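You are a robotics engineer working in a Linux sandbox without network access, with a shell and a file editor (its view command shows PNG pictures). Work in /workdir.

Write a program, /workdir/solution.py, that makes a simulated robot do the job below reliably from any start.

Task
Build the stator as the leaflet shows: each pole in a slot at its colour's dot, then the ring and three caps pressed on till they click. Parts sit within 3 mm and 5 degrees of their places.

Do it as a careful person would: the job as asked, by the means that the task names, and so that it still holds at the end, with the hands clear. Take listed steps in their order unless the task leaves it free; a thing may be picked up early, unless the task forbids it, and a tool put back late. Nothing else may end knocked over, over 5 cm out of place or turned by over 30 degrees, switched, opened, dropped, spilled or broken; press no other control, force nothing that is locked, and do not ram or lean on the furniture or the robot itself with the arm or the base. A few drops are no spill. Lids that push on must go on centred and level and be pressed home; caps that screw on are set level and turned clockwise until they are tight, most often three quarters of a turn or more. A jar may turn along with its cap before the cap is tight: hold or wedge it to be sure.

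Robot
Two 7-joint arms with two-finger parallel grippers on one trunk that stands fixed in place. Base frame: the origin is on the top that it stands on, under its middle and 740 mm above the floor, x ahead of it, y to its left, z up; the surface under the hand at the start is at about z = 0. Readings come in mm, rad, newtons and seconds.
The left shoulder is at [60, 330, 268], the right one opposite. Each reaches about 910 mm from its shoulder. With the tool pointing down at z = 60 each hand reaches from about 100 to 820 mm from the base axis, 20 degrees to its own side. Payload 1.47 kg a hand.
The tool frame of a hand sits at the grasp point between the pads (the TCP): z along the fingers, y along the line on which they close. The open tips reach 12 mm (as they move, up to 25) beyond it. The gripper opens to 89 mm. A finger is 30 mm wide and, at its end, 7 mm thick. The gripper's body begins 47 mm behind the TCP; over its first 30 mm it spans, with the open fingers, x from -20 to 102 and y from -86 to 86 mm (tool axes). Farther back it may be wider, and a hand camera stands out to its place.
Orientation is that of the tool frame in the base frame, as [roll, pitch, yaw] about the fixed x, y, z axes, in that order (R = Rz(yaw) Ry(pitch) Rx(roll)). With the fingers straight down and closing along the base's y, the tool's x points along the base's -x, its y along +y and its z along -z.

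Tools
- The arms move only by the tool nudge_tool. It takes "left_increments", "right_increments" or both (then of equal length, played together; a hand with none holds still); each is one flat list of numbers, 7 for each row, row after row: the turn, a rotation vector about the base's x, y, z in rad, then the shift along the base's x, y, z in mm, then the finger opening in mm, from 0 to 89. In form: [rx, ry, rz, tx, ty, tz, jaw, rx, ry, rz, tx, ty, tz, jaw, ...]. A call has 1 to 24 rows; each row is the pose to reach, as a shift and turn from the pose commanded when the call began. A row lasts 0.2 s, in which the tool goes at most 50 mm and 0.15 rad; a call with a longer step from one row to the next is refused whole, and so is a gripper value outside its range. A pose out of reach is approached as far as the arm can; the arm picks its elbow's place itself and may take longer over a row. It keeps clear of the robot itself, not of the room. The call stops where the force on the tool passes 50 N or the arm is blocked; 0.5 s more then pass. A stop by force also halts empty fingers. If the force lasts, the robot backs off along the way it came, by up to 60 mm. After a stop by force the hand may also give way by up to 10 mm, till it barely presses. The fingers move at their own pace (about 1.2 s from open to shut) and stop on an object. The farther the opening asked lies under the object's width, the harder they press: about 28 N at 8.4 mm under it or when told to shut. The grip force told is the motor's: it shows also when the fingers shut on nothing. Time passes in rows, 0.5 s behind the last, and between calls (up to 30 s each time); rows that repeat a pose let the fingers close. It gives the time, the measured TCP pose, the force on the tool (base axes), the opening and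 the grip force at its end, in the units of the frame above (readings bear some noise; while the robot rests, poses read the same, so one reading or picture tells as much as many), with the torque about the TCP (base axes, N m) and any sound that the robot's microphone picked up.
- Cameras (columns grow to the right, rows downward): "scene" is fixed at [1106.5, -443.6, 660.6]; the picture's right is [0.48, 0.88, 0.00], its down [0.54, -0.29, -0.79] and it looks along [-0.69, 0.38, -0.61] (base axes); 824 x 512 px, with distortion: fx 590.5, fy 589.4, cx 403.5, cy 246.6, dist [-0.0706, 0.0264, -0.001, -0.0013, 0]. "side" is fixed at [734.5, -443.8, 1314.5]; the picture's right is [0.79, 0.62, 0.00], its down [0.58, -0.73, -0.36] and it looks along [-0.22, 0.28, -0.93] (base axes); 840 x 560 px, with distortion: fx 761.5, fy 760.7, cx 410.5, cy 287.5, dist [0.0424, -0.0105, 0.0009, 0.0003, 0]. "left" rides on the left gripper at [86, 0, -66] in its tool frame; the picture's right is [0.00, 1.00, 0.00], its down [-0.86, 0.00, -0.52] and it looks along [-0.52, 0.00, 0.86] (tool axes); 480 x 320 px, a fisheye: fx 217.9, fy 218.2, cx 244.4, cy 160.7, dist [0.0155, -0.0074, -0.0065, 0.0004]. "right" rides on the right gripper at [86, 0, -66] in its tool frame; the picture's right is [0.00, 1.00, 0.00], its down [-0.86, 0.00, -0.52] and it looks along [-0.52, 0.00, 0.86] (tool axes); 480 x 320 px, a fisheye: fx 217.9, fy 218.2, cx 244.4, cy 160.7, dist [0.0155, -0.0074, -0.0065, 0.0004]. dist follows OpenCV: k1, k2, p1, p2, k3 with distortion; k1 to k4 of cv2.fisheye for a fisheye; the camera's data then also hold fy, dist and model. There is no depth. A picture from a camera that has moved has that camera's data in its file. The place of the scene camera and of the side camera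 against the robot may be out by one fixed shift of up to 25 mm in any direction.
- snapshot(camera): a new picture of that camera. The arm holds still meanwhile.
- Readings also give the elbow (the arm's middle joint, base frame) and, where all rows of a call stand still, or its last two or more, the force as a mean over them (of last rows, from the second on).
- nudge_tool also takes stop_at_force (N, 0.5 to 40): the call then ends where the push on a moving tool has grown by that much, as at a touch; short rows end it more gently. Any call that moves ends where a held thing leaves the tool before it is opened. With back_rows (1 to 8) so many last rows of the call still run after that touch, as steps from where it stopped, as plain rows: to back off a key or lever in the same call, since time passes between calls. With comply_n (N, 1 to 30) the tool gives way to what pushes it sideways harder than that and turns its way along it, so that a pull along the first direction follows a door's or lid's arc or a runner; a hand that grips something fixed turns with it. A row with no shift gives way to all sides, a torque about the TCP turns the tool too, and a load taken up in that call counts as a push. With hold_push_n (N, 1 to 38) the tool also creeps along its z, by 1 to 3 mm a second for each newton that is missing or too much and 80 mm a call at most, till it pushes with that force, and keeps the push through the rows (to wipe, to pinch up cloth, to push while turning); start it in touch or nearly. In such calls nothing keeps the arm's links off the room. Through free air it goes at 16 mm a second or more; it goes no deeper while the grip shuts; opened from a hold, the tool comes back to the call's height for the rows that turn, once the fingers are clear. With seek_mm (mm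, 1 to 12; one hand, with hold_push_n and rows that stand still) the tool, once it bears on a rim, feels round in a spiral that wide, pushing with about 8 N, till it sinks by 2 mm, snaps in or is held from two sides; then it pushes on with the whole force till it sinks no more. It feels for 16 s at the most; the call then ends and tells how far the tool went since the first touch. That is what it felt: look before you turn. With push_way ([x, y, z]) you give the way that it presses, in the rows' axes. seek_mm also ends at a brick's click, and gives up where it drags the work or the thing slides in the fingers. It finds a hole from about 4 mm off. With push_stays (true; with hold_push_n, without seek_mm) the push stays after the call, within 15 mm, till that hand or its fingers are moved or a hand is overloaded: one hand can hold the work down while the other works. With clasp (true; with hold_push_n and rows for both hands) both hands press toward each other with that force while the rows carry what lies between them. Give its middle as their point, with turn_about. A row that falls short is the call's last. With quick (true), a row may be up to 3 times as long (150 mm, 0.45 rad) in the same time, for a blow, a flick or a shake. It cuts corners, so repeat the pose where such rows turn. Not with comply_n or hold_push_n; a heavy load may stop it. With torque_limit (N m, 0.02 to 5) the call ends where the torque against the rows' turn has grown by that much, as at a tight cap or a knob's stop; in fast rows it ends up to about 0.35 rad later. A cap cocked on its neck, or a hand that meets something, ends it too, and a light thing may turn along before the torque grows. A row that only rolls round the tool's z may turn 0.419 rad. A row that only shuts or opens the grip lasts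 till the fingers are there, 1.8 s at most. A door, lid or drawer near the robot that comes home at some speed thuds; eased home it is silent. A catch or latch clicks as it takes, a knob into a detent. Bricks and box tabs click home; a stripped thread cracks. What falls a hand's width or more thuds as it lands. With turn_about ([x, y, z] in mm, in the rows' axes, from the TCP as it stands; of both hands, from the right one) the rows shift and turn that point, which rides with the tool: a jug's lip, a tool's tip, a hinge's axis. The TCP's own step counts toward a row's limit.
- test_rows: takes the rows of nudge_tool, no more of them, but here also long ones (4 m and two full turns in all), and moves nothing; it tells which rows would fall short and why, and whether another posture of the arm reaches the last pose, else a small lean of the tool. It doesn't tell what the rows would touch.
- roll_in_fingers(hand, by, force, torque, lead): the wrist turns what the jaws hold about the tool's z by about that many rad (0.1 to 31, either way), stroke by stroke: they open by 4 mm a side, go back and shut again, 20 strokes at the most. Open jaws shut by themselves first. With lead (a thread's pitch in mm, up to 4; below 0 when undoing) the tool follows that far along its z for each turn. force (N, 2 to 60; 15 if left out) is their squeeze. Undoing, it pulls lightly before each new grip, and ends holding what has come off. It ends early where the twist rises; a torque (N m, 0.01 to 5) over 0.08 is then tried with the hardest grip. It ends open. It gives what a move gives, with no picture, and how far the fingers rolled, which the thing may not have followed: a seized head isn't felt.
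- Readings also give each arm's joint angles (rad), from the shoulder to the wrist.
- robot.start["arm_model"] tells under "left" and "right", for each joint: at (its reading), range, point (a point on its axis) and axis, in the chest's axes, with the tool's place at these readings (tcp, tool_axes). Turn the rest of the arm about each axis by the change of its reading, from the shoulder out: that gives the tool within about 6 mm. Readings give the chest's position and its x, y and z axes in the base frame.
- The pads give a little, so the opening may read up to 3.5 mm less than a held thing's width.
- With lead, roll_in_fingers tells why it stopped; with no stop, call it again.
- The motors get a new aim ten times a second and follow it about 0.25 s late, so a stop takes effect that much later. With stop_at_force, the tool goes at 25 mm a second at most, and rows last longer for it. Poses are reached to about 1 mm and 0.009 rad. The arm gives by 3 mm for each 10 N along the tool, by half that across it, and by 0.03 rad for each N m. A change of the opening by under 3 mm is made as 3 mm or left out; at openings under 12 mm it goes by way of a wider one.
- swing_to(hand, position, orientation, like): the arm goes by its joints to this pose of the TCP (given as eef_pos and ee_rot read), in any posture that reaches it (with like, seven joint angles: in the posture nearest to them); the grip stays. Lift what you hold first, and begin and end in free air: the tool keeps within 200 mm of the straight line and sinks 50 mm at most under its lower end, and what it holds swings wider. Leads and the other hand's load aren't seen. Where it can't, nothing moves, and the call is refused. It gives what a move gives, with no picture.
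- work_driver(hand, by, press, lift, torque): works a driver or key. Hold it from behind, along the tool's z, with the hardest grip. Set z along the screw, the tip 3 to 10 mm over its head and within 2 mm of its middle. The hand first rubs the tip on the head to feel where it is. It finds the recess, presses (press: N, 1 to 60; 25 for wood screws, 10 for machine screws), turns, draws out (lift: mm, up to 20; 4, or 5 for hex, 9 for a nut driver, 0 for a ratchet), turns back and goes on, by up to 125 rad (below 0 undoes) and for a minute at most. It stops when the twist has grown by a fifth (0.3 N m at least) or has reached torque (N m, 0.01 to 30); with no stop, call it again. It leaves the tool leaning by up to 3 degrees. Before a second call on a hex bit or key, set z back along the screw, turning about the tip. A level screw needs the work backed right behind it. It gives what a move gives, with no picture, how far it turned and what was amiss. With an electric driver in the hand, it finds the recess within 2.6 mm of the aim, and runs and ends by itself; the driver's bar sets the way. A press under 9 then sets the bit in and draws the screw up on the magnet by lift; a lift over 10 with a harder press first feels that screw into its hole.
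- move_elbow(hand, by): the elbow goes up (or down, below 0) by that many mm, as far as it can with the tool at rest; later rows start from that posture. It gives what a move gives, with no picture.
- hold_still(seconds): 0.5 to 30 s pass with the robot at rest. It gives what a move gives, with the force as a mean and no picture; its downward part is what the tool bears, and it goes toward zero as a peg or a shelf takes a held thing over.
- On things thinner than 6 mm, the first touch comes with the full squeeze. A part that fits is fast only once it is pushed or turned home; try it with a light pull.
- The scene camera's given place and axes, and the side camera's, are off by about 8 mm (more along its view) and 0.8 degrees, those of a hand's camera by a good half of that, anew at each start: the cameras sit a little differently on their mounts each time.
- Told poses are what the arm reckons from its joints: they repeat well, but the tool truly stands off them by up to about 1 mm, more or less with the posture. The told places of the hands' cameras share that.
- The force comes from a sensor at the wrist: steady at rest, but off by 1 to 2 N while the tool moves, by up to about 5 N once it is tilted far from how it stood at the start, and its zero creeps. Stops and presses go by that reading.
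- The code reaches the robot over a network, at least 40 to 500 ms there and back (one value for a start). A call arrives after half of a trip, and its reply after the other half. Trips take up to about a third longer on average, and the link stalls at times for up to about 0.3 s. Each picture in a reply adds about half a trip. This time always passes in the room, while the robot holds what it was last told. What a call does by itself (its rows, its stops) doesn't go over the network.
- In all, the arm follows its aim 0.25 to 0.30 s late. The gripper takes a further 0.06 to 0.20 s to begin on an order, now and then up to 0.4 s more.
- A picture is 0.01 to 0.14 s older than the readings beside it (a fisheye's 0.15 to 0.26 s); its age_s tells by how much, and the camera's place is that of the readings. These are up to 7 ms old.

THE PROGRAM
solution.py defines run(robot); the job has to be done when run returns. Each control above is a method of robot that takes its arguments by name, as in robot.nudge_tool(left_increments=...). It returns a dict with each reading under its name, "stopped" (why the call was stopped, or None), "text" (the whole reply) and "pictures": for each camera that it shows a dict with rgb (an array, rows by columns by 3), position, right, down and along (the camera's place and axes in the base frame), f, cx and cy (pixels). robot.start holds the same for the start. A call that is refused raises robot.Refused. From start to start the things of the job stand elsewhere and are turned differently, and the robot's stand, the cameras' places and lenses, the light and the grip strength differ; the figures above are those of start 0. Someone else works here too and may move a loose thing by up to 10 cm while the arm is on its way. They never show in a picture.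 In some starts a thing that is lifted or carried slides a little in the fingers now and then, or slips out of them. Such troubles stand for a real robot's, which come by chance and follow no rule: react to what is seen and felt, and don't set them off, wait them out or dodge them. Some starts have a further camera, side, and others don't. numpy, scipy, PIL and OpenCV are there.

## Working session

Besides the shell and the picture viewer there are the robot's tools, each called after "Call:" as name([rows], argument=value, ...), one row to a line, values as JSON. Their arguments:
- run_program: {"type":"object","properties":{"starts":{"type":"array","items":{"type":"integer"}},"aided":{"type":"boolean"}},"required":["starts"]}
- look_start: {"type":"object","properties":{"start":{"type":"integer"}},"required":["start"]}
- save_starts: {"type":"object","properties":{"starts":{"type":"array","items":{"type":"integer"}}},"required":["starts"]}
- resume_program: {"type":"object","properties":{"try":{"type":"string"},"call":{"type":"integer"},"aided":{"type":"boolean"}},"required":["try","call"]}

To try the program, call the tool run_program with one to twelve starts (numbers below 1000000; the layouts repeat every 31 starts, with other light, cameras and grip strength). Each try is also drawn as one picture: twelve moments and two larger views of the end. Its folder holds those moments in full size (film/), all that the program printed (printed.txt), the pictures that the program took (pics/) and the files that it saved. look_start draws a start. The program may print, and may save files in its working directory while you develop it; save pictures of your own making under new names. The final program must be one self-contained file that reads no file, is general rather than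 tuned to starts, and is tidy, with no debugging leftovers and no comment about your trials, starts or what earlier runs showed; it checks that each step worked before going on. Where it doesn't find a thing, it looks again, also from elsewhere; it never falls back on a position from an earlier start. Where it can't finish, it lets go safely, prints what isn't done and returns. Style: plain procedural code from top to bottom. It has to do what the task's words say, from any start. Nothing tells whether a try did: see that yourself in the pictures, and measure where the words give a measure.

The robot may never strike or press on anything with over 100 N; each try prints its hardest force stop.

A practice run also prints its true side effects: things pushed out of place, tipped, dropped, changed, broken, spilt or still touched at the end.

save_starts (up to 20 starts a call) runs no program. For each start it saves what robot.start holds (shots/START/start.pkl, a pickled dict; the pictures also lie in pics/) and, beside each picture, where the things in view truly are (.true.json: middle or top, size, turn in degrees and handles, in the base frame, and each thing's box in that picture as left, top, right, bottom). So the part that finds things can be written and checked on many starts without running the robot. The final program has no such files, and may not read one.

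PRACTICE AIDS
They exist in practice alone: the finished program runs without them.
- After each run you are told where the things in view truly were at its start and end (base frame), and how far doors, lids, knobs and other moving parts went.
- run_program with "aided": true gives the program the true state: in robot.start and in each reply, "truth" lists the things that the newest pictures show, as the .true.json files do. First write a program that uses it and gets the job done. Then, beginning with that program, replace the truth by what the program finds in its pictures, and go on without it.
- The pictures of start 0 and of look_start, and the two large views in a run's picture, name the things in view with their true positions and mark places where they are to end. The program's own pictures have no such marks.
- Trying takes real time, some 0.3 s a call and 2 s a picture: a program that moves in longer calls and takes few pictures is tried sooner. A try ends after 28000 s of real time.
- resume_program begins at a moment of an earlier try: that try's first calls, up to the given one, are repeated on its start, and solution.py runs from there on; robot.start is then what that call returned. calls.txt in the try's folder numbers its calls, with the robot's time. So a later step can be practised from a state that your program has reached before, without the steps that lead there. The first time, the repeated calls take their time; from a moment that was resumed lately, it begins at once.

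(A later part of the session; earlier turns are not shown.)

```bash
cd /workdir; cat src/10_head.py src/20_camera.py src/25_parts.py src/30_arm.py src/40_room.py
```

```text
"""Builds the stator: nine poles into their slots, then the ring, then three caps.

Lengths are in mm, angles in rad, forces in N; poses are given in the base frame.
"""
from types import SimpleNamespace

import cv2
import numpy as np
from scipy.optimize import least_squares
from scipy.spatial.transform import Rotation

HANDS = ("left", "right")
UP = np.array([0.0, 0.0, 1.0])

S = SimpleNamespace()  # what is known of the robot and the table; filled by run()


class Setback(Exception):
    """A step did not work out; the caller looks again and tries anew."""


# ---------------------------------------------------------------- geometry

def rot_z(a):
    c, s = np.cos(a), np.sin(a)
    o = np.zeros_like(c)
    return np.stack([c, -s, o, s, c, o, o, o, o + 1], -1).reshape(np.shape(a) + (3, 3))


def rot_y(a):
    c, s = np.cos(a), np.sin(a)
    o = np.zeros_like(c)
    return np.stack([c, o, s, o, o + 1, o, -s, o, c], -1).reshape(np.shape(a) + (3, 3))


def rot(vector):
    return Rotation.from_rotvec(vector).as_matrix()


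def rotvec(matrix):
    return Rotation.from_matrix(matrix).as_rotvec()


def wrap(a):
    return (a + np.pi) % (2 * np.pi) - np.pi


def norm(v):
    return np.linalg.norm(v, axis=-1)


def heading(a):
    return np.stack([np.cos(a), np.sin(a), np.zeros_like(a, float)], -1)


def azimuth(v):
    return np.arctan2(v[..., 1], v[..., 0])


def at_height(p, z):
    return np.array([p[0], p[1], z], float)


def pointing_down(yaw, tilt=0.0):
    """Tool axes with the camera's side towards `yaw`; a tilt above 0 raises that side."""
    return rot_z(yaw) @ np.diag([1.0, -1.0, -1.0]) @ rot_y(tilt)


# ---------------------------------------------------------------- cameras

def camera_of(picture):
    u, _, vt = np.linalg.svd(np.array([picture["right"], picture["down"], picture["along"]], float))
    return SimpleNamespace(origin=np.array(picture["position"], float), axes=u @ vt, rgb=picture["rgb"],
                           focal=np.array([picture["f"], picture.get("fy", picture["f"])]),
                           centre=np.array([picture["cx"], picture["cy"]]),
                           k=np.array(picture.get("dist", np.zeros(5)), float),
                           fisheye=picture.get("model") == "fisheye")


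def remounted(cam, error):
    """The camera shifted by error[:3] along its own axes and turned by error[3:]."""
    return SimpleNamespace(**{**vars(cam), "origin": cam.origin + error[:3] @ cam.axes,
                              "axes": rot(error[3:]) @ cam.axes})


def distort(cam, x, y):
    k, r2 = cam.k, x * x + y * y
    if cam.fisheye:
        s = 1 + r2 * (k[0] + r2 * (k[1] + r2 * (k[2] + r2 * k[3])))
        return np.stack([x * s, y * s], -1)
    s = 1 + r2 * (k[0] + r2 * (k[1] + r2 * k[4]))
    return np.stack([x * s + 2 * k[2] * x * y + k[3] * (r2 + 2 * x * x),
                     y * s + 2 * k[3] * x * y + k[2] * (r2 + 2 * y * y)], -1)


def project(cam, points):
    """Pixels of the points; far outside the picture for those out of the lens's field."""
    x, y, z = np.moveaxis((points - cam.origin) @ cam.axes.T, -1, 0)
    side = np.maximum(np.hypot(x, y), 1e-9)
    angle = np.arctan2(side, z)
    scale = (angle if cam.fisheye else np.tan(angle)) / side
    pixels = distort(cam, x * scale, y * scale) * cam.focal + cam.centre
    return np.where((angle < (1.4 if cam.fisheye else 0.9))[..., None], pixels, -1000.0)


def rays(cam, pixels):
    seen = (pixels - cam.centre) / cam.focal
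    xy = seen
    for _ in range(6):
        xy = xy + seen - distort(cam, xy[..., 0], xy[..., 1])
    side = np.maximum(norm(xy), 1e-9)[..., None]
    angle = side if cam.fisheye else np.arctan(side)
    return np.concatenate([xy / side * np.sin(angle), np.cos(angle)], -1) @ cam.axes


def on_level(cam, pixels, z):
    """Where the pixels' rays meet the level plane at height z."""
    v = rays(cam, pixels)
    return cam.origin + v * (z - cam.origin[2]) / np.minimum(v[..., 2:], -1e-3)


def look_up(cam, image, points):
    """Values of an image of this camera at the points (rows by columns by 3); 0 outside it."""
    return cv2.remap(image, project(cam, points).astype(np.float32), None, cv2.INTER_LINEAR)


# ---------------------------------------------------------------- the parts

COLOURS = ("red", "yellow", "blue")
MATERIALS = ("plastic", "steel", "coil", "black", "brass", "white", "hole")
PLATE_TOP, DOT_CIRCLE, DOT_RADIUS = 12.0, 67.0, 4.75
PLATE, HUB, SHAFT = (74.0, PLATE_TOP), (29.0, 42.0), (12.0, 64.0)  # radius and height
POLE_CIRCLE, POLE_SEAT, RING_SEAT, CAP_SEAT = 41.9, 31.0, 56.5, 69.5
STUD_CIRCLE, STUD_ANGLES = 19.1, np.radians([60, 180, 300])


def circle(radius, corners, x=0.0, y=0.0):
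    return radius * heading(np.arange(corners) * 2 * np.pi / corners)[:, :2] + (x, y)


def wedge(x0, half0, x1, half1):
    return np.array([(x0, -half0), (x1, -half1), (x1, half1), (x0, half0)], float)


def face(outline, z, material, facing=1):
    return [(np.c_[outline, np.full(len(outline), z)][::facing], material)]


def prism(outline, bottom, top, material, sides=None):
    walls = [(np.array([(*a, bottom), (*b, bottom), (*b, top), (*a, top)]), sides or material)
             for a, b in zip(outline, np.roll(outline, -1, 0))]
    return walls + face(outline, top, material) + face(outline, bottom, material, -1)


def make_shape(pieces, stack_axis, rests, mark):
    """A part of convex pieces that lie in a row along one axis. It can rest with any of `rests` pointing down."""
    faces = [item for piece in pieces for item in piece]
    corners = np.vstack([outline for outline, _ in faces])
    spans = [(min(o[:, stack_axis].min() for o, _ in piece), max(o[:, stack_axis].max() for o, _ in piece))
             for piece in pieces for _ in piece]
    # A mark is a face of the material `mark` that lies on an end face of its piece.
    marks, first = [], 1
    for piece in pieces:
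        top = next(k for k, (outline, _) in enumerate(piece) if np.ptp(outline[:, 2]) == 0)
        marks += [(first + k, first + top + int(outline[0, 2] < 0)) for k, (outline, material) in enumerate(piece)
                  if k > top + 1 and material == mark]
        first += len(piece)
    return SimpleNamespace(marks=marks, corners=corners, cuts=np.cumsum([0] + [len(outline) for outline, _ in faces]),
                           normals=np.array([np.cross(o[1] - o[0], o[2] - o[1]) for o, _ in faces]),
                           materials=np.array([-1] + [MATERIALS.index(material) for _, material in faces]),
                           stack_axis=stack_axis, spans=np.array(spans), radius=norm(corners).max(),
                           rests=np.array(rests, float) / norm(np.array(rests, float))[:, None])


# Each part's frame lies in its middle, z up as fitted. A pole's x points outwards, the ring's at its keyway.
BOBBIN = [prism(wedge(-10.85, 9.8, -8.7, 9.8), -19, 17.1, "plastic"),
          prism(wedge(-8.7, 8.8, 10.8, 12.8), -18.6, 17.1, "plastic", "coil")
          + face(circle(1.6, 6, 7.2, 6.1), 18, "steel") + face(circle(1.6, 6, 7.2, -6.1), 18, "steel"),
          prism(wedge(10.8, 14.7, 13.3, 14.7), -19, 17.1, "plastic")]
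SHOE = np.array([(13.3, -17.5), (16, -18.5), (17.8, -9), (18.4, 0), (17.8, 9), (16, 18.5), (13.3, 17.5)])
POLE = make_shape(BOBBIN + [prism(wedge(-18.5, 5, -10.85, 2.5), -13, 11, "steel"), prism(SHOE, -13, 11, "steel")], 0,
                  [(0, 0, -1), (0, 0, 1), (-0.29, 1, 0), (-0.29, -1, 0), (-1, 0, 0), (1, 0, 0)], "steel")
RING = make_shape([prism(circle(29.8, 24), -14, -12.5, "black") + face(circle(9.1, 16), -14, "hole", -1),
                   prism(circle(25.9, 24), -12.5, 3, "black") + face(circle(9.1, 16), 3, "hole")
                   + face(wedge(8, 3.4, 13, 3.4), 3, "hole") + face(wedge(15, 0.1, 24.1, 4.1), 3, "white")]
                  + [prism(circle(2.8, 8, *STUD_CIRCLE * heading(a)[:2]), 3, 12.5, "brass") for a in STUD_ANGLES], 2,
                  [(0, 0, -1), (0, 0, 1), (1, 0, 0.2)], "white")
CAP = make_shape([prism(circle(6.5, 16), -9, 9, "white") + face(circle(3.2, 10), -9, "hole", -1)], 2,
                 [(0, 0, -1), (0, 0, 1), (1, 0, 0)], "hole")
GIRTH, HALF_HEIGHT = {"cap": 7, "ring": 30}, {"cap": 9, "ring": 13}
NAMES = {"red": "red pole", "yellow": "yellow pole", "blue": "blue pole", "ring": "ring", "cap": "cap"}
SHAPES = {"red": POLE, "yellow": POLE, "blue": POLE, "ring": RING, "cap": CAP}


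def resting(shape, down, xy, yaw, level=0.0):
    """Place and axes of a part that rests on a level surface with its direction `down` pointing down."""
    axis = np.cross(down, -UP) + (1e-9, 0, 0)
    R = rot_z(yaw) @ rot(axis / norm(axis) * np.arccos(-down[2]))
    return at_height(xy, level + (shape.corners @ down).max()), R


# ---------------------------------------------------------------- the arms

SHOULDER = {"left": np.array([60.0, 330.0, 268.0]), "right": np.array([60.0, -330.0, 268.0])}
JOINT_SIGN = {"left": np.array([-1, 1, -1, 1, -1, 1, -1]), "right": np.ones(7)}
JOINT_LOW = np.array([-3.054, -2.024, -3.054, -0.052, -3.054, -1.658, -3.054])
JOINT_HIGH = np.array([3.054, 2.059, 3.054, 3.159, 3.054, 3.106, 3.054])
UPPER_ARM = np.array([52.5, 0.0, 293.0])
FOREARM = np.array([-77.5, 0.0, 342.5])
WRIST_TO_TCP = np.array([-76.0, 0.0, 246.8])
HALF_TURN = np.diag([-1.0, -1.0, 1.0])


def link_frames(hand, q):
    """Origin and axes of each link from the upper arm out; the last are the tool's."""
    q = np.moveaxis(q * JOINT_SIGN[hand], -1, 0)
    r2 = rot_z(q[0]) @ rot_y(q[1])
    r3 = r2 @ rot_z(q[2])
    r4 = r3 @ rot_y(q[3])
    r5 = r4 @ rot_z(q[4])
    r6 = r5 @ rot_y(q[5])
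    elbow = SHOULDER[hand] + r3 @ UPPER_ARM
    wrist = elbow + r4 @ FOREARM
    return [(SHOULDER[hand] + 0 * elbow, r2), (elbow, r3), (elbow, r4), (wrist, r5), (wrist, r6),
            (wrist + r6 @ WRIST_TO_TCP, r6 @ rot_z(q[6]) @ HALF_TURN)]


def postures(hand, p, R):
    """Joint angles that put the tool at p with axes R, for a fine row of angles of the last joint."""
    q7 = np.linspace(-3, 3, 241)
    r6 = R @ HALF_TURN @ rot_z(-q7)
    span = p - r6 @ WRIST_TO_TCP - SHOULDER[hand]
    bend = (norm(span) ** 2 - UPPER_ARM @ UPPER_ARM - FOREARM @ FOREARM) / (2 * norm(UPPER_ARM) * norm(FOREARM))
    q4 = np.arctan2(*UPPER_ARM[::2]) - np.arctan2(*FOREARM[::2]) + np.arccos(np.clip(bend, -1, 1))
    span4, span6 = rot_y(-q4) @ UPPER_ARM + FOREARM, np.einsum("nij,ni->nj", r6, span)
    sine = -span6[:, 1] / span4[:, 0]
    real = (abs(bend) < 1) & (abs(sine) < 1)
    found = []
    for q5 in (np.arcsin(np.clip(sine, -1, 1)), np.pi - np.arcsin(np.clip(sine, -1, 1))):
        q6 = np.arctan2(span4[:, 0] * np.cos(q5), span4[:, 2]) - np.arctan2(span6[:, 0], span6[:, 2])
        r3 = r6 @ rot_y(-q6) @ rot_z(-q5) @ rot_y(-q4)
        for s in (1, -1):
            q = np.stack([np.arctan2(s * r3[:, 1, 2], s * r3[:, 0, 2]), s * np.arccos(np.clip(r3[:, 2, 2], -1, 1)),
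                          np.arctan2(s * r3[:, 2, 1], -s * r3[:, 2, 0]), q4, wrap(q5), wrap(q6), q7], 1)
            q = q * JOINT_SIGN[hand]
            found.append(q[real & (q > JOINT_LOW).all(1) & (q < JOINT_HIGH).all(1)])
    return np.vstack(found)


# ---------------------------------------------------------------- the room

CELL = 5.0
GRID = np.stack(np.meshgrid(np.arange(-300, 1200, CELL), np.arange(-900, 1000, CELL), [0.0], indexing="ij"), -1)[:, :, 0]
LEAFLET_HALF_WIDTH, LEAFLET_HEIGHT, LEAFLET_DEPTH, LEAFLET_LEAN = 212.0, 268.0, 195.0, 0.56
BIN_HEIGHT = 110.0


def on_grid(values, points):
    index = np.round((points[..., :2] - GRID[0, 0, :2]) / CELL).astype(int)
    return values[np.clip(index[..., 0], 0, len(GRID) - 1), np.clip(index[..., 1], 0, GRID.shape[1] - 1)]


def disc(radius):
    return cv2.getStructuringElement(cv2.MORPH_ELLIPSE, (2 * int(radius) + 1,) * 2)


def near_robot(points, reach=70):
    """Whether the points lie close to the foot of an arm or of the mast."""
    return np.min([norm((points - foot)[..., :2]) for foot in (np.zeros(3), *SHOULDER.values())], 0) < reach


def to_leaflet(points):
    """Distance of the points from the leaflet and its prop."""
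    back, along, z = np.moveaxis((points - S.leaflet[0]) @ S.leaflet[1], -1, 0)
    before = (z * LEAFLET_LEAN - back) / np.hypot(1, LEAFLET_LEAN)
    outside = np.stack([np.maximum(before, back - LEAFLET_DEPTH), abs(along) - LEAFLET_HALF_WIDTH - 5], -1)
    return np.maximum(norm(np.maximum(outside, 0)), z - LEAFLET_HEIGHT)


def on_leaflet(cam, p):
    """Whether the camera sees the leaflet, with its drawings of parts, when it looks towards p."""
    return to_leaflet(np.linspace(cam.origin, p, 60)).min() <= 0


def mat_mask(rgb):
    """Pixels that show the green mat, lit or in shadow."""
    r, g, b = np.moveaxis(np.log(cv2.GaussianBlur(np.float32(rgb), (0, 0), 0.7) + 6), -1, 0)
    greenish = (g - r > 0.13) & (g - b > 0.06)
    if greenish.sum() < 100:
        return greenish
    return (g - r > 0.55 * np.median((g - r)[greenish])) & (g - b > 0.4 * np.median((g - b)[greenish]))


def map_room(cams, workplace):
    """Finds the mat, the leaflet, the partition and the bins. A point seen against the mat is free."""
    levels = (0, 50, 100, 150)
    free, paper, bright, seen = np.zeros((4, len(levels)) + GRID.shape[:2])
    for cam in cams:
        mat, high, low = mat_mask(cam.rgb), cam.rgb.max(2), cam.rgb.min(2)
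        layers = np.float32(np.dstack([mat, low > np.median(cam.rgb[..., 1]) * 0.9,
                                       (high > 50) & (low < 0.35 * high) & ~mat, high > 50]))
        for i, z in enumerate(levels):
            found = look_up(cam, layers, GRID + z * UP)
            free[i] = np.maximum(free[i], found[..., 0])
            paper[i] += found[..., 1]
            bright[i] += found[..., 2]
            seen[i] += found[..., 3]
    paper, bright = paper / np.maximum(seen, 1), bright / np.maximum(seen, 1)
    pieces = cv2.connectedComponents(cv2.morphologyEx(np.uint8(free[0] > 0.5), cv2.MORPH_CLOSE, disc(2)))[1]
    mat = pieces == np.argmax(np.bincount(pieces[pieces > 0]))
    S.to_mat = cv2.distanceTransform(np.uint8(~mat), cv2.DIST_L2, 5) * CELL
    S.mat_depth = cv2.distanceTransform(np.uint8(mat), cv2.DIST_L2, 5) * CELL
    bins = cv2.morphologyEx(np.uint8((bright[0] > 0.5) & ~mat), cv2.MORPH_OPEN, disc(8))
    S.to_bins = np.minimum(cv2.distanceTransform(1 - bins, cv2.DIST_L2, 5), 1000) * CELL

    # The leaflet: a leaning board of paper that faces the workplace, with free room before its foot and beside it.
    rim = GRID[(S.to_mat > 0) & (S.to_mat < 2 * CELL) & (norm(GRID - workplace) < 700)]
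    best = -np.inf
    for yaw in np.radians(np.arange(0, 360, 3)):
        back, along = heading(yaw), heading(yaw + np.pi / 2)
        foot = rim[(rim - workplace) @ back > 0.5 * norm(rim - workplace)]
        across = np.linspace(-1, 1, 9)[:, None] * (LEAFLET_HALF_WIDTH - 12) * along
        beside = np.array([[-1], [1]]) * (LEAFLET_HALF_WIDTH + 10) * along
        score = on_grid(free[0], foot[:, None] + across - 10 * back).sum(1)
        for z, is_free, is_board in zip(levels, free, paper - free):
            board = foot[:, None] + (z * LEAFLET_LEAN + 10) * back
            score += (3 if z else 6) * on_grid(is_free, board + beside).sum(1) + on_grid(is_board, board + across).sum(1)
        if len(foot) and score.max() > best:
            best, S.leaflet = score.max(), (foot[np.argmax(score)], rot_z(yaw))

    # The partition: the longest straight edge of the mat behind the leaflet.
    normals = heading(azimuth(S.leaflet[1][:, 0]) + np.radians(np.arange(-35, 35.1, 0.5)))
    reach = GRID[mat] @ normals.T
    edge = np.percentile(reach, 99.8, axis=0)
    k = np.argmax((reach > edge - 15).sum(0))
    S.wall = (normals[k], edge[k])
```

```bash
cd /workdir; cat src/50_motion.py
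```

```text
# ---------------------------------------------------------------- keeping clear

# Balls (x, y, z, radius) that wrap each link in its own frame.
LINK_BALLS = [
    [(0, 65, 0, 52), (0, -65, 0, 52), (0, 50, 90, 48), (0, -50, 90, 48), (0, 0, 170, 52)],
    [(-35, 25, -65, 48), (-35, -25, -65, 48), (0, 45, 0, 50), (0, -45, 0, 50)],
    [(-65, 25, 65, 46), (-65, -25, 65, 46), (-77, 0, 135, 46), (-77, 0, 190, 46)],
    [(0, 45, -90, 42), (0, -45, -90, 42), (0, 60, 0, 44), (0, -60, 0, 44)],
    [(-20, 0, 10, 50), (-76, 0, 5, 48), (-76, 0, 55, 45)],
    [(0, 0, -145, 46), (0, 24, -88, 40), (0, -24, -88, 40), (-40, 0, -102, 32), (55, 0, -100, 22), (86, 0, -74, 25)],
]
SHOULDER_BALLS, UPPER_BALLS, WRIST_BALLS, BODY_BALLS = slice(0, 2), slice(0, 5), slice(13, None), slice(2, 26)
# The mast and the arms' columns, with the margin that the robot keeps from them.
MAST_BALLS = np.array([(-90, 0, 105, 34)] + [(-0.25 * (z - 100), 0, z, 31) for z in range(115, 800, 35)], float)
MAST_FOOT, MAST_PLATE = [(0, 0, 56, 42), (0, 0, 46, 90)], ((-27, 0, 94), (98, 25, 9))
COLUMN_BALLS = {hand: np.array([(*SHOULDER[hand][:2], z, 70) for z in range(-15, 290, 42)]) for hand in HANDS}
# The room that an arm needs wherever it rests.
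RESTING_BALLS = {hand: np.vstack([COLUMN_BALLS[hand], (*SHOULDER[hand], 88), (*SHOULDER[hand] + 90 * UP, 75)])
                 for hand in HANDS}
TRANSIT_FLOOR, HOVER = 86.0, 160.0
LOWEST_ELBOW = 1.05  # the upper arm's greatest lean from upright
EASY = 12.0  # a posture that costs more than this is avoided


def other_hand(hand):
    return HANDS[1 - HANDS.index(hand)]


def tip_reach(opening):
    """How far the finger tips reach beyond the TCP at this opening."""
    return np.interp(opening, [0, 13, 25, 40, 50, 60, 89], [24.2, 24.9, 24.9, 23.9, 22.6, 20.8, 12.0])


def finger_balls(opening):
    half, tip = opening / 2, tip_reach(opening)
    return [(x, side * (half + y), tip - z, r) for side in (-1, 1)
            for x, y, z, r in ((-9, 4, 8, 7), (9, 4, 8, 7), (0, 10, 32, 17), (0, 18, 68, 24))]


def arm_balls(hand, q, opening):
    """Balls round the arm, its fingers and what they hold, for postures q."""
    held = S.held[hand]
    tool = LINK_BALLS[-1] + finger_balls(opening) + ([(*held.p, SHAPES[held.kind].radius)] if held else [])
    balls = []
    for (origin, axes), local in zip(link_frames(hand, q), LINK_BALLS[:-1] + [tool]):
        local = np.array(local, float)
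        centres = origin[..., None, :] + local[:, :3] @ np.swapaxes(axes, -1, -2)
        balls.append(np.concatenate([centres, np.broadcast_to(local[:, 3:], centres.shape[:-1] + (1,))], -1))
    return np.concatenate(balls, -2)


def balls_now(hand):
    return arm_balls(hand, joints(hand), S.jaw[hand])


def distance_to(things, points):
    """Distance of the points from the nearest of the things, which are upright cylinders (x, y, radius, height)."""
    things = np.reshape(things, (-1, 4))
    beside = norm(points[..., None, :2] - things[:, :2]) - things[:, 2]
    return np.hypot(np.maximum(beside, 0), np.maximum(points[..., 2:] - things[:, 3], 0)).min(-1, initial=np.inf)


def gap_between(a, b):
    """The smallest gap between the balls b and each set of balls in a."""
    squares = (a[..., :3] ** 2).sum(-1)[..., None] + (b[..., None, :, :3] ** 2).sum(-1) - 2 * a[..., :3] @ np.swapaxes(b[..., :3], -1, -2)
    return (np.sqrt(abs(squares)) - a[..., :, None, 3] - b[..., None, :, 3]).min((-2, -1))


def clearance(hand, q, opening, floor=-np.inf, things=()):
    """Spare room round the arm in postures q."""
    balls = arm_balls(hand, q, opening)
    centres, radii = balls[..., SHOULDER_BALLS.stop:, :3], balls[..., SHOULDER_BALLS.stop:, 3]
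    z = centres[..., 2]
    gaps = [to_leaflet(centres) - 12, S.wall[1] - centres @ S.wall[0] - 10, z - floor,
            np.maximum(on_grid(S.to_bins, centres) - 20, z - BIN_HEIGHT), distance_to([*things, *MAST_FOOT], centres),
            norm(np.maximum(abs(centres - MAST_PLATE[0]) - MAST_PLATE[1], 0)) - 4]
    wrist = balls[..., WRIST_BALLS, :]
    return np.min([(np.min(gaps, 0) - radii).min(-1), gap_between(wrist, balls[..., UPPER_BALLS, :]),
                   gap_between(balls, np.vstack([MAST_BALLS, RESTING_BALLS[other_hand(hand)]])),
                   gap_between(wrist, COLUMN_BALLS[hand]),
                   (balls[..., BODY_BALLS, 2] - balls[..., BODY_BALLS, 3]).min(-1)], 0)


def strain(q):
    """Grows as a posture nears a joint's limit, a straight elbow, a low elbow or a straight wrist."""
    spare = np.minimum(q - JOINT_LOW, JOINT_HIGH - q)
    return (30 * np.maximum(0, np.array([0.3, 0.3, 0.3, 0.15, 0.3, 0.2, 0.65]) - spare).sum(-1)
            + 6 * np.maximum(0, 1.1 - q[..., 3]) + 20 * np.maximum(0, 0.4 - abs(q[..., 5]))
            + 60 * np.maximum(0, abs(q[..., 1]) - LOWEST_ELBOW) * (q[..., 3] > 1.2))


def effort(hand, q, start):
    """Cost of going from `start` to postures q; a high elbow is liked, postures near those that failed are not."""
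    cost = strain(q) + 0.4 * norm(q - start) + 10 - link_frames(hand, q)[1][0][:, 2] / 60 + 4 * (q[:, 5] < 0)
    return cost + sum(4 * np.exp(-norm((q - failed)[:, :6]) ** 2 / 0.5) for failed in S.failed[hand])


def station(hand, p, R, opening, things=(), start=None):
    """The best posture over the pose p, R from which the tool can go straight down to it, and its cost."""
    rise = max(HOVER - p[2], 0)
    low = postures(hand, p, R)
    high = postures(hand, p + rise * UP, R) if len(low) else low
    if not len(high):
        return None, np.inf
    cost = effort(hand, high, joints(hand) if start is None else start)
    best = np.argsort(cost)[:160:4]
    high, cost = high[best], cost[best]
    elbows = [link_frames(hand, q)[1][0] for q in (low, high)]
    apart = norm(high[:, None] - low) + norm(elbows[1][:, None] - elbows[0]) / 100
    low = low[np.argmin(apart, 1)]
    room = clearance(hand, np.array([low, (low + high) / 2, high]), opening, things=things).min(0)
    cost += strain(low) + 0.1 * np.maximum(0, 35 - room) + 0.3 * np.maximum(0, 8 - room)
    cost += sum(8 * np.exp(-(norm(p - at) / 40) ** 2 - (norm(rotvec(R @ axes.T)) / 0.3) ** 2) for at, axes in S.blocked)
    cost[(room < 0) | (apart.min(1) > 0.5 + rise / 60)] = np.inf
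    return high[np.argmin(cost)], cost.min()


def steps_between(a, b):
    return np.linspace(a, b, int(norm(b - a) / 0.05) + 2)


def find_way(hand, start, goal):
    """Postures that lead from start to goal with straight joint moves between them, or None."""
    other_balls = balls_now(other_hand(hand))

    def room(q):
        p, R = link_frames(hand, q)[-1]
        limits = [clearance(hand, q, S.jaw[hand], TRANSIT_FLOOR), 520 - p[..., 2], -100 * R[..., 2, 2] - 50,
                  gap_between(arm_balls(hand, q, S.jaw[hand]), other_balls) - 25]
        return np.stack(limits + [150 - on_grid(S.to_mat, p)], -1)

    if room(goal)[3] < 0:
        return None
    needed = np.minimum(room(np.array([start, goal])).min(0) - 3, 4)

    def is_free(a, b):
        return (room(steps_between(a, b)) > needed).all()

    if is_free(start, goal):
        return [goal]
    # Grow a tree of free moves from each end until they meet.
    trees = [[[start]], [[goal]]]
    for turn in range(600):
        grown, waiting = trees[turn % 2], trees[1 - turn % 2]
        tries = start + (goal - start) * S.random.random((40, 1)) + S.random.normal(0, min(0.3 + turn / 150, 1.2), (40, 7))
        tries = np.clip(tries, JOINT_LOW + 0.15, JOINT_HIGH - 0.15)
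        tries[:, 1] = tries[:, 1].clip(-LOWEST_ELBOW, LOWEST_ELBOW)
        tries = tries[(room(tries) > needed).all(1) & (tries[:, 3] > 0.6)]
        if not len(tries):
            continue
        branch = min(grown, key=lambda way: norm(way[-1] - tries[0]))
        via = branch[-1] + (tries[0] - branch[-1]) * min(1, 1.2 / norm(tries[0] - branch[-1]))
        if not is_free(branch[-1], via):
            continue
        grown.append(branch + [via])
        facing = min(waiting, key=lambda way: norm(way[-1] - via))
        if is_free(via, facing[-1]):
            way = (grown[-1] + facing[::-1])[::-1 if turn % 2 else 1]
            short = [0]
            while short[-1] < len(way) - 1:
                short.append(next(k for k in range(len(way) - 1, 0, -1)
                                  if k == short[-1] + 1 or is_free(way[short[-1]], way[k])))
            return [way[k] for k in short[1:]]
    return None


# ---------------------------------------------------------------- moving

def joints(hand):
    return np.array(S.reply[hand + "_joint angles"])


def tool_pose(hand):
    return np.array(S.reply[hand + "_eef_pos"], float), Rotation.from_euler("xyz", S.reply[hand + "_ee_rot"]).as_matrix()


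def width(hand):
    return S.reply[hand + "_width"]


def listen(reply):
    """Counts the clicks heard, less the parts heard coming loose."""
    heard = reply.get("heard") or ""
    S.clicks += heard.count("snap") + heard.count("click") - heard.count("pop")
    return reply


def take_reply(hand, reply, p, R, settled, expected="as much as was asked"):
    """Notes a move's readings and the pose commanded after it; tells whether it was stopped in the way `expected`."""
    stop = reply["stopped"] or ""
    S.reply, S.settled = listen(reply), settled and not stop
    S.aim[hand] = tool_pose(hand) if stop else (p, R)
    if stop and (expected not in stop or "left the tool" in stop and S.held[hand]):
        raise Setback(stop)
    return bool(stop)


def swing(hand, q, halvings=3):
    """Goes to the posture by the joints; a step that the robot refuses is made in two halves."""
    p, R = link_frames(hand, q)[-1]
    try:
        reply = S.robot.swing_to(hand=hand, position=p.tolist(), like=q.tolist(),
                                 orientation=Rotation.from_matrix(R).as_euler("xyz").tolist())
    except S.robot.Refused as refusal:
        if not halvings:
            raise Setback(f"the {hand} arm cannot swing there ({refusal})")
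        swing(hand, (joints(hand) + q) / 2, halvings - 1)
        return swing(hand, q, halvings - 1)
    take_reply(hand, reply, p, R, False)
    if norm(balls_now(hand) - arm_balls(hand, q, S.jaw[hand])).max() > 50:
        raise Setback(f"the {hand} arm has taken another posture than was asked")


def follow_way(hand, goal):
    """Goes to the posture on a free way, in swings short enough to keep to it; tells whether there was one."""
    way = find_way(hand, joints(hand), goal)
    S.failed[hand].append(goal)
    for a, b in zip([joints(hand)] + way, way) if way else []:
        through_straight_wrist = 4 * (min(a[5], b[5]) < 0.3 and max(a[5], b[5]) > -0.3)
        count = int(max(norm((b - a)[:6]), through_straight_wrist * abs(b[5] - a[5]))) + 1
        for q in np.linspace(a, b, count + 1)[1:]:
            swing(hand, q)
    if way:
        S.failed[hand].pop()
    return bool(way)


def resting_postures(hand):
    """Easy postures with the hand high over the mat."""
    spots = [(at_height(SHOULDER[hand] + reach * heading(yaw), 340), yaw)
             for yaw in np.radians(np.arange(-120, 121, 15)) for reach in (290, 380)]
    q = np.vstack([postures(hand, p, pointing_down(yaw))[::4] for p, yaw in spots if on_grid(S.to_mat, p) < 140])
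    q = q[effort(hand, q, q) < 0.6 * EASY]
    return q[clearance(hand, q, 89) > 20]


def step_aside(hand, busy):
    """Takes the arm to a resting posture well away from the balls `busy`."""
    q = S.resting[hand]
    gaps = np.array([gap_between(balls, busy) for balls in arm_balls(hand, q, S.jaw[hand])])
    for _ in range(3):
        if not len(q) or follow_way(hand, q[np.argmin(effort(hand, q, joints(hand)) - 2 * np.sqrt(gaps.clip(0, 150)))]):
            return


def travel(hand, goal):
    """Goes to the posture. The other arm makes room; if that is not enough, this one first draws back."""
    other = other_hand(hand)
    for draw_back in (False, True):
        if draw_back:
            step_aside(hand, balls_now(other))
        busy = arm_balls(hand, np.linspace(joints(hand), goal, 6), S.jaw[hand]).reshape(-1, 4)
        if gap_between(balls_now(other), busy) < 70:
            step_aside(other, busy)
        if follow_way(hand, goal):
            return
    raise Setback(f"there is no free way for the {hand} arm")


def move(hand, p, R=None, step=25.0, settle=2, **options):
    """Takes the tool straight to the pose; tells whether the touch asked for in the options ended the move."""
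    p0, R0 = S.aim[hand]
    R = R0 if R is None else R
    turn = rotvec(R @ R0.T)
    count = int(np.clip(np.ceil(max(norm(p - p0) / step, norm(turn) / 0.1)), 1, 24 - settle))
    rows = [[*(turn * k / count), *((p - p0) * k / count), S.jaw[hand]] for k in [*range(1, count + 1)] + [count] * settle]
    reply = S.robot.nudge_tool(**{hand + "_increments": np.ravel(rows).tolist()}, **options)
    return take_reply(hand, reply, p, R, True)


def move_exactly(hand, p, R, **options):
    """Moves to the pose and takes out what the arm falls short by."""
    touched = move(hand, p, R, **options)
    at, axes = tool_pose(hand)
    if norm(at - p) > 8 and not touched:
        S.blocked.append((p, R))
        raise Setback(f"the {hand} arm falls short of the pose")
    if not touched and (norm(at - p) > 0.6 or norm(rotvec(R @ axes.T)) > 0.008):
        move(hand, 2 * p - at, R @ axes.T @ R)


def push_down(hand, force, **options):
    reply = S.robot.nudge_tool(**{hand + "_increments": [0, 0, 0, 0, 0, 0, S.jaw[hand]] * 12}, hold_push_n=force, **options)
    stopped = take_reply(hand, reply, *S.aim[hand], False, expected="")
    S.aim[hand] = tool_pose(hand)
    return stopped


def press(hand, force, **seeking):
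    """Pushes straight down, feeling round if asked, then eases off."""
    if not push_down(hand, force, **seeking):
        push_down(hand, 2)


def rise_to(hand, z, step=25.0):
    p = S.aim[hand][0]
    if p[2] < z - 1:
        move(hand, at_height(p, z), step=step)
        if norm(tool_pose(hand)[0] - S.aim[hand][0]) > 1.5:  # a push has left its mark on the commanded pose
            S.aim[hand] = tool_pose(hand)


def set_jaw(hand, opening):
    if S.jaw[hand] != min(opening, 89):
        S.jaw[hand] = float(min(opening, 89))
        move(hand, S.aim[hand][0], settle=1)


def rest():
    S.reply, S.settled = listen(S.robot.hold_still(seconds=0.5)), True
```

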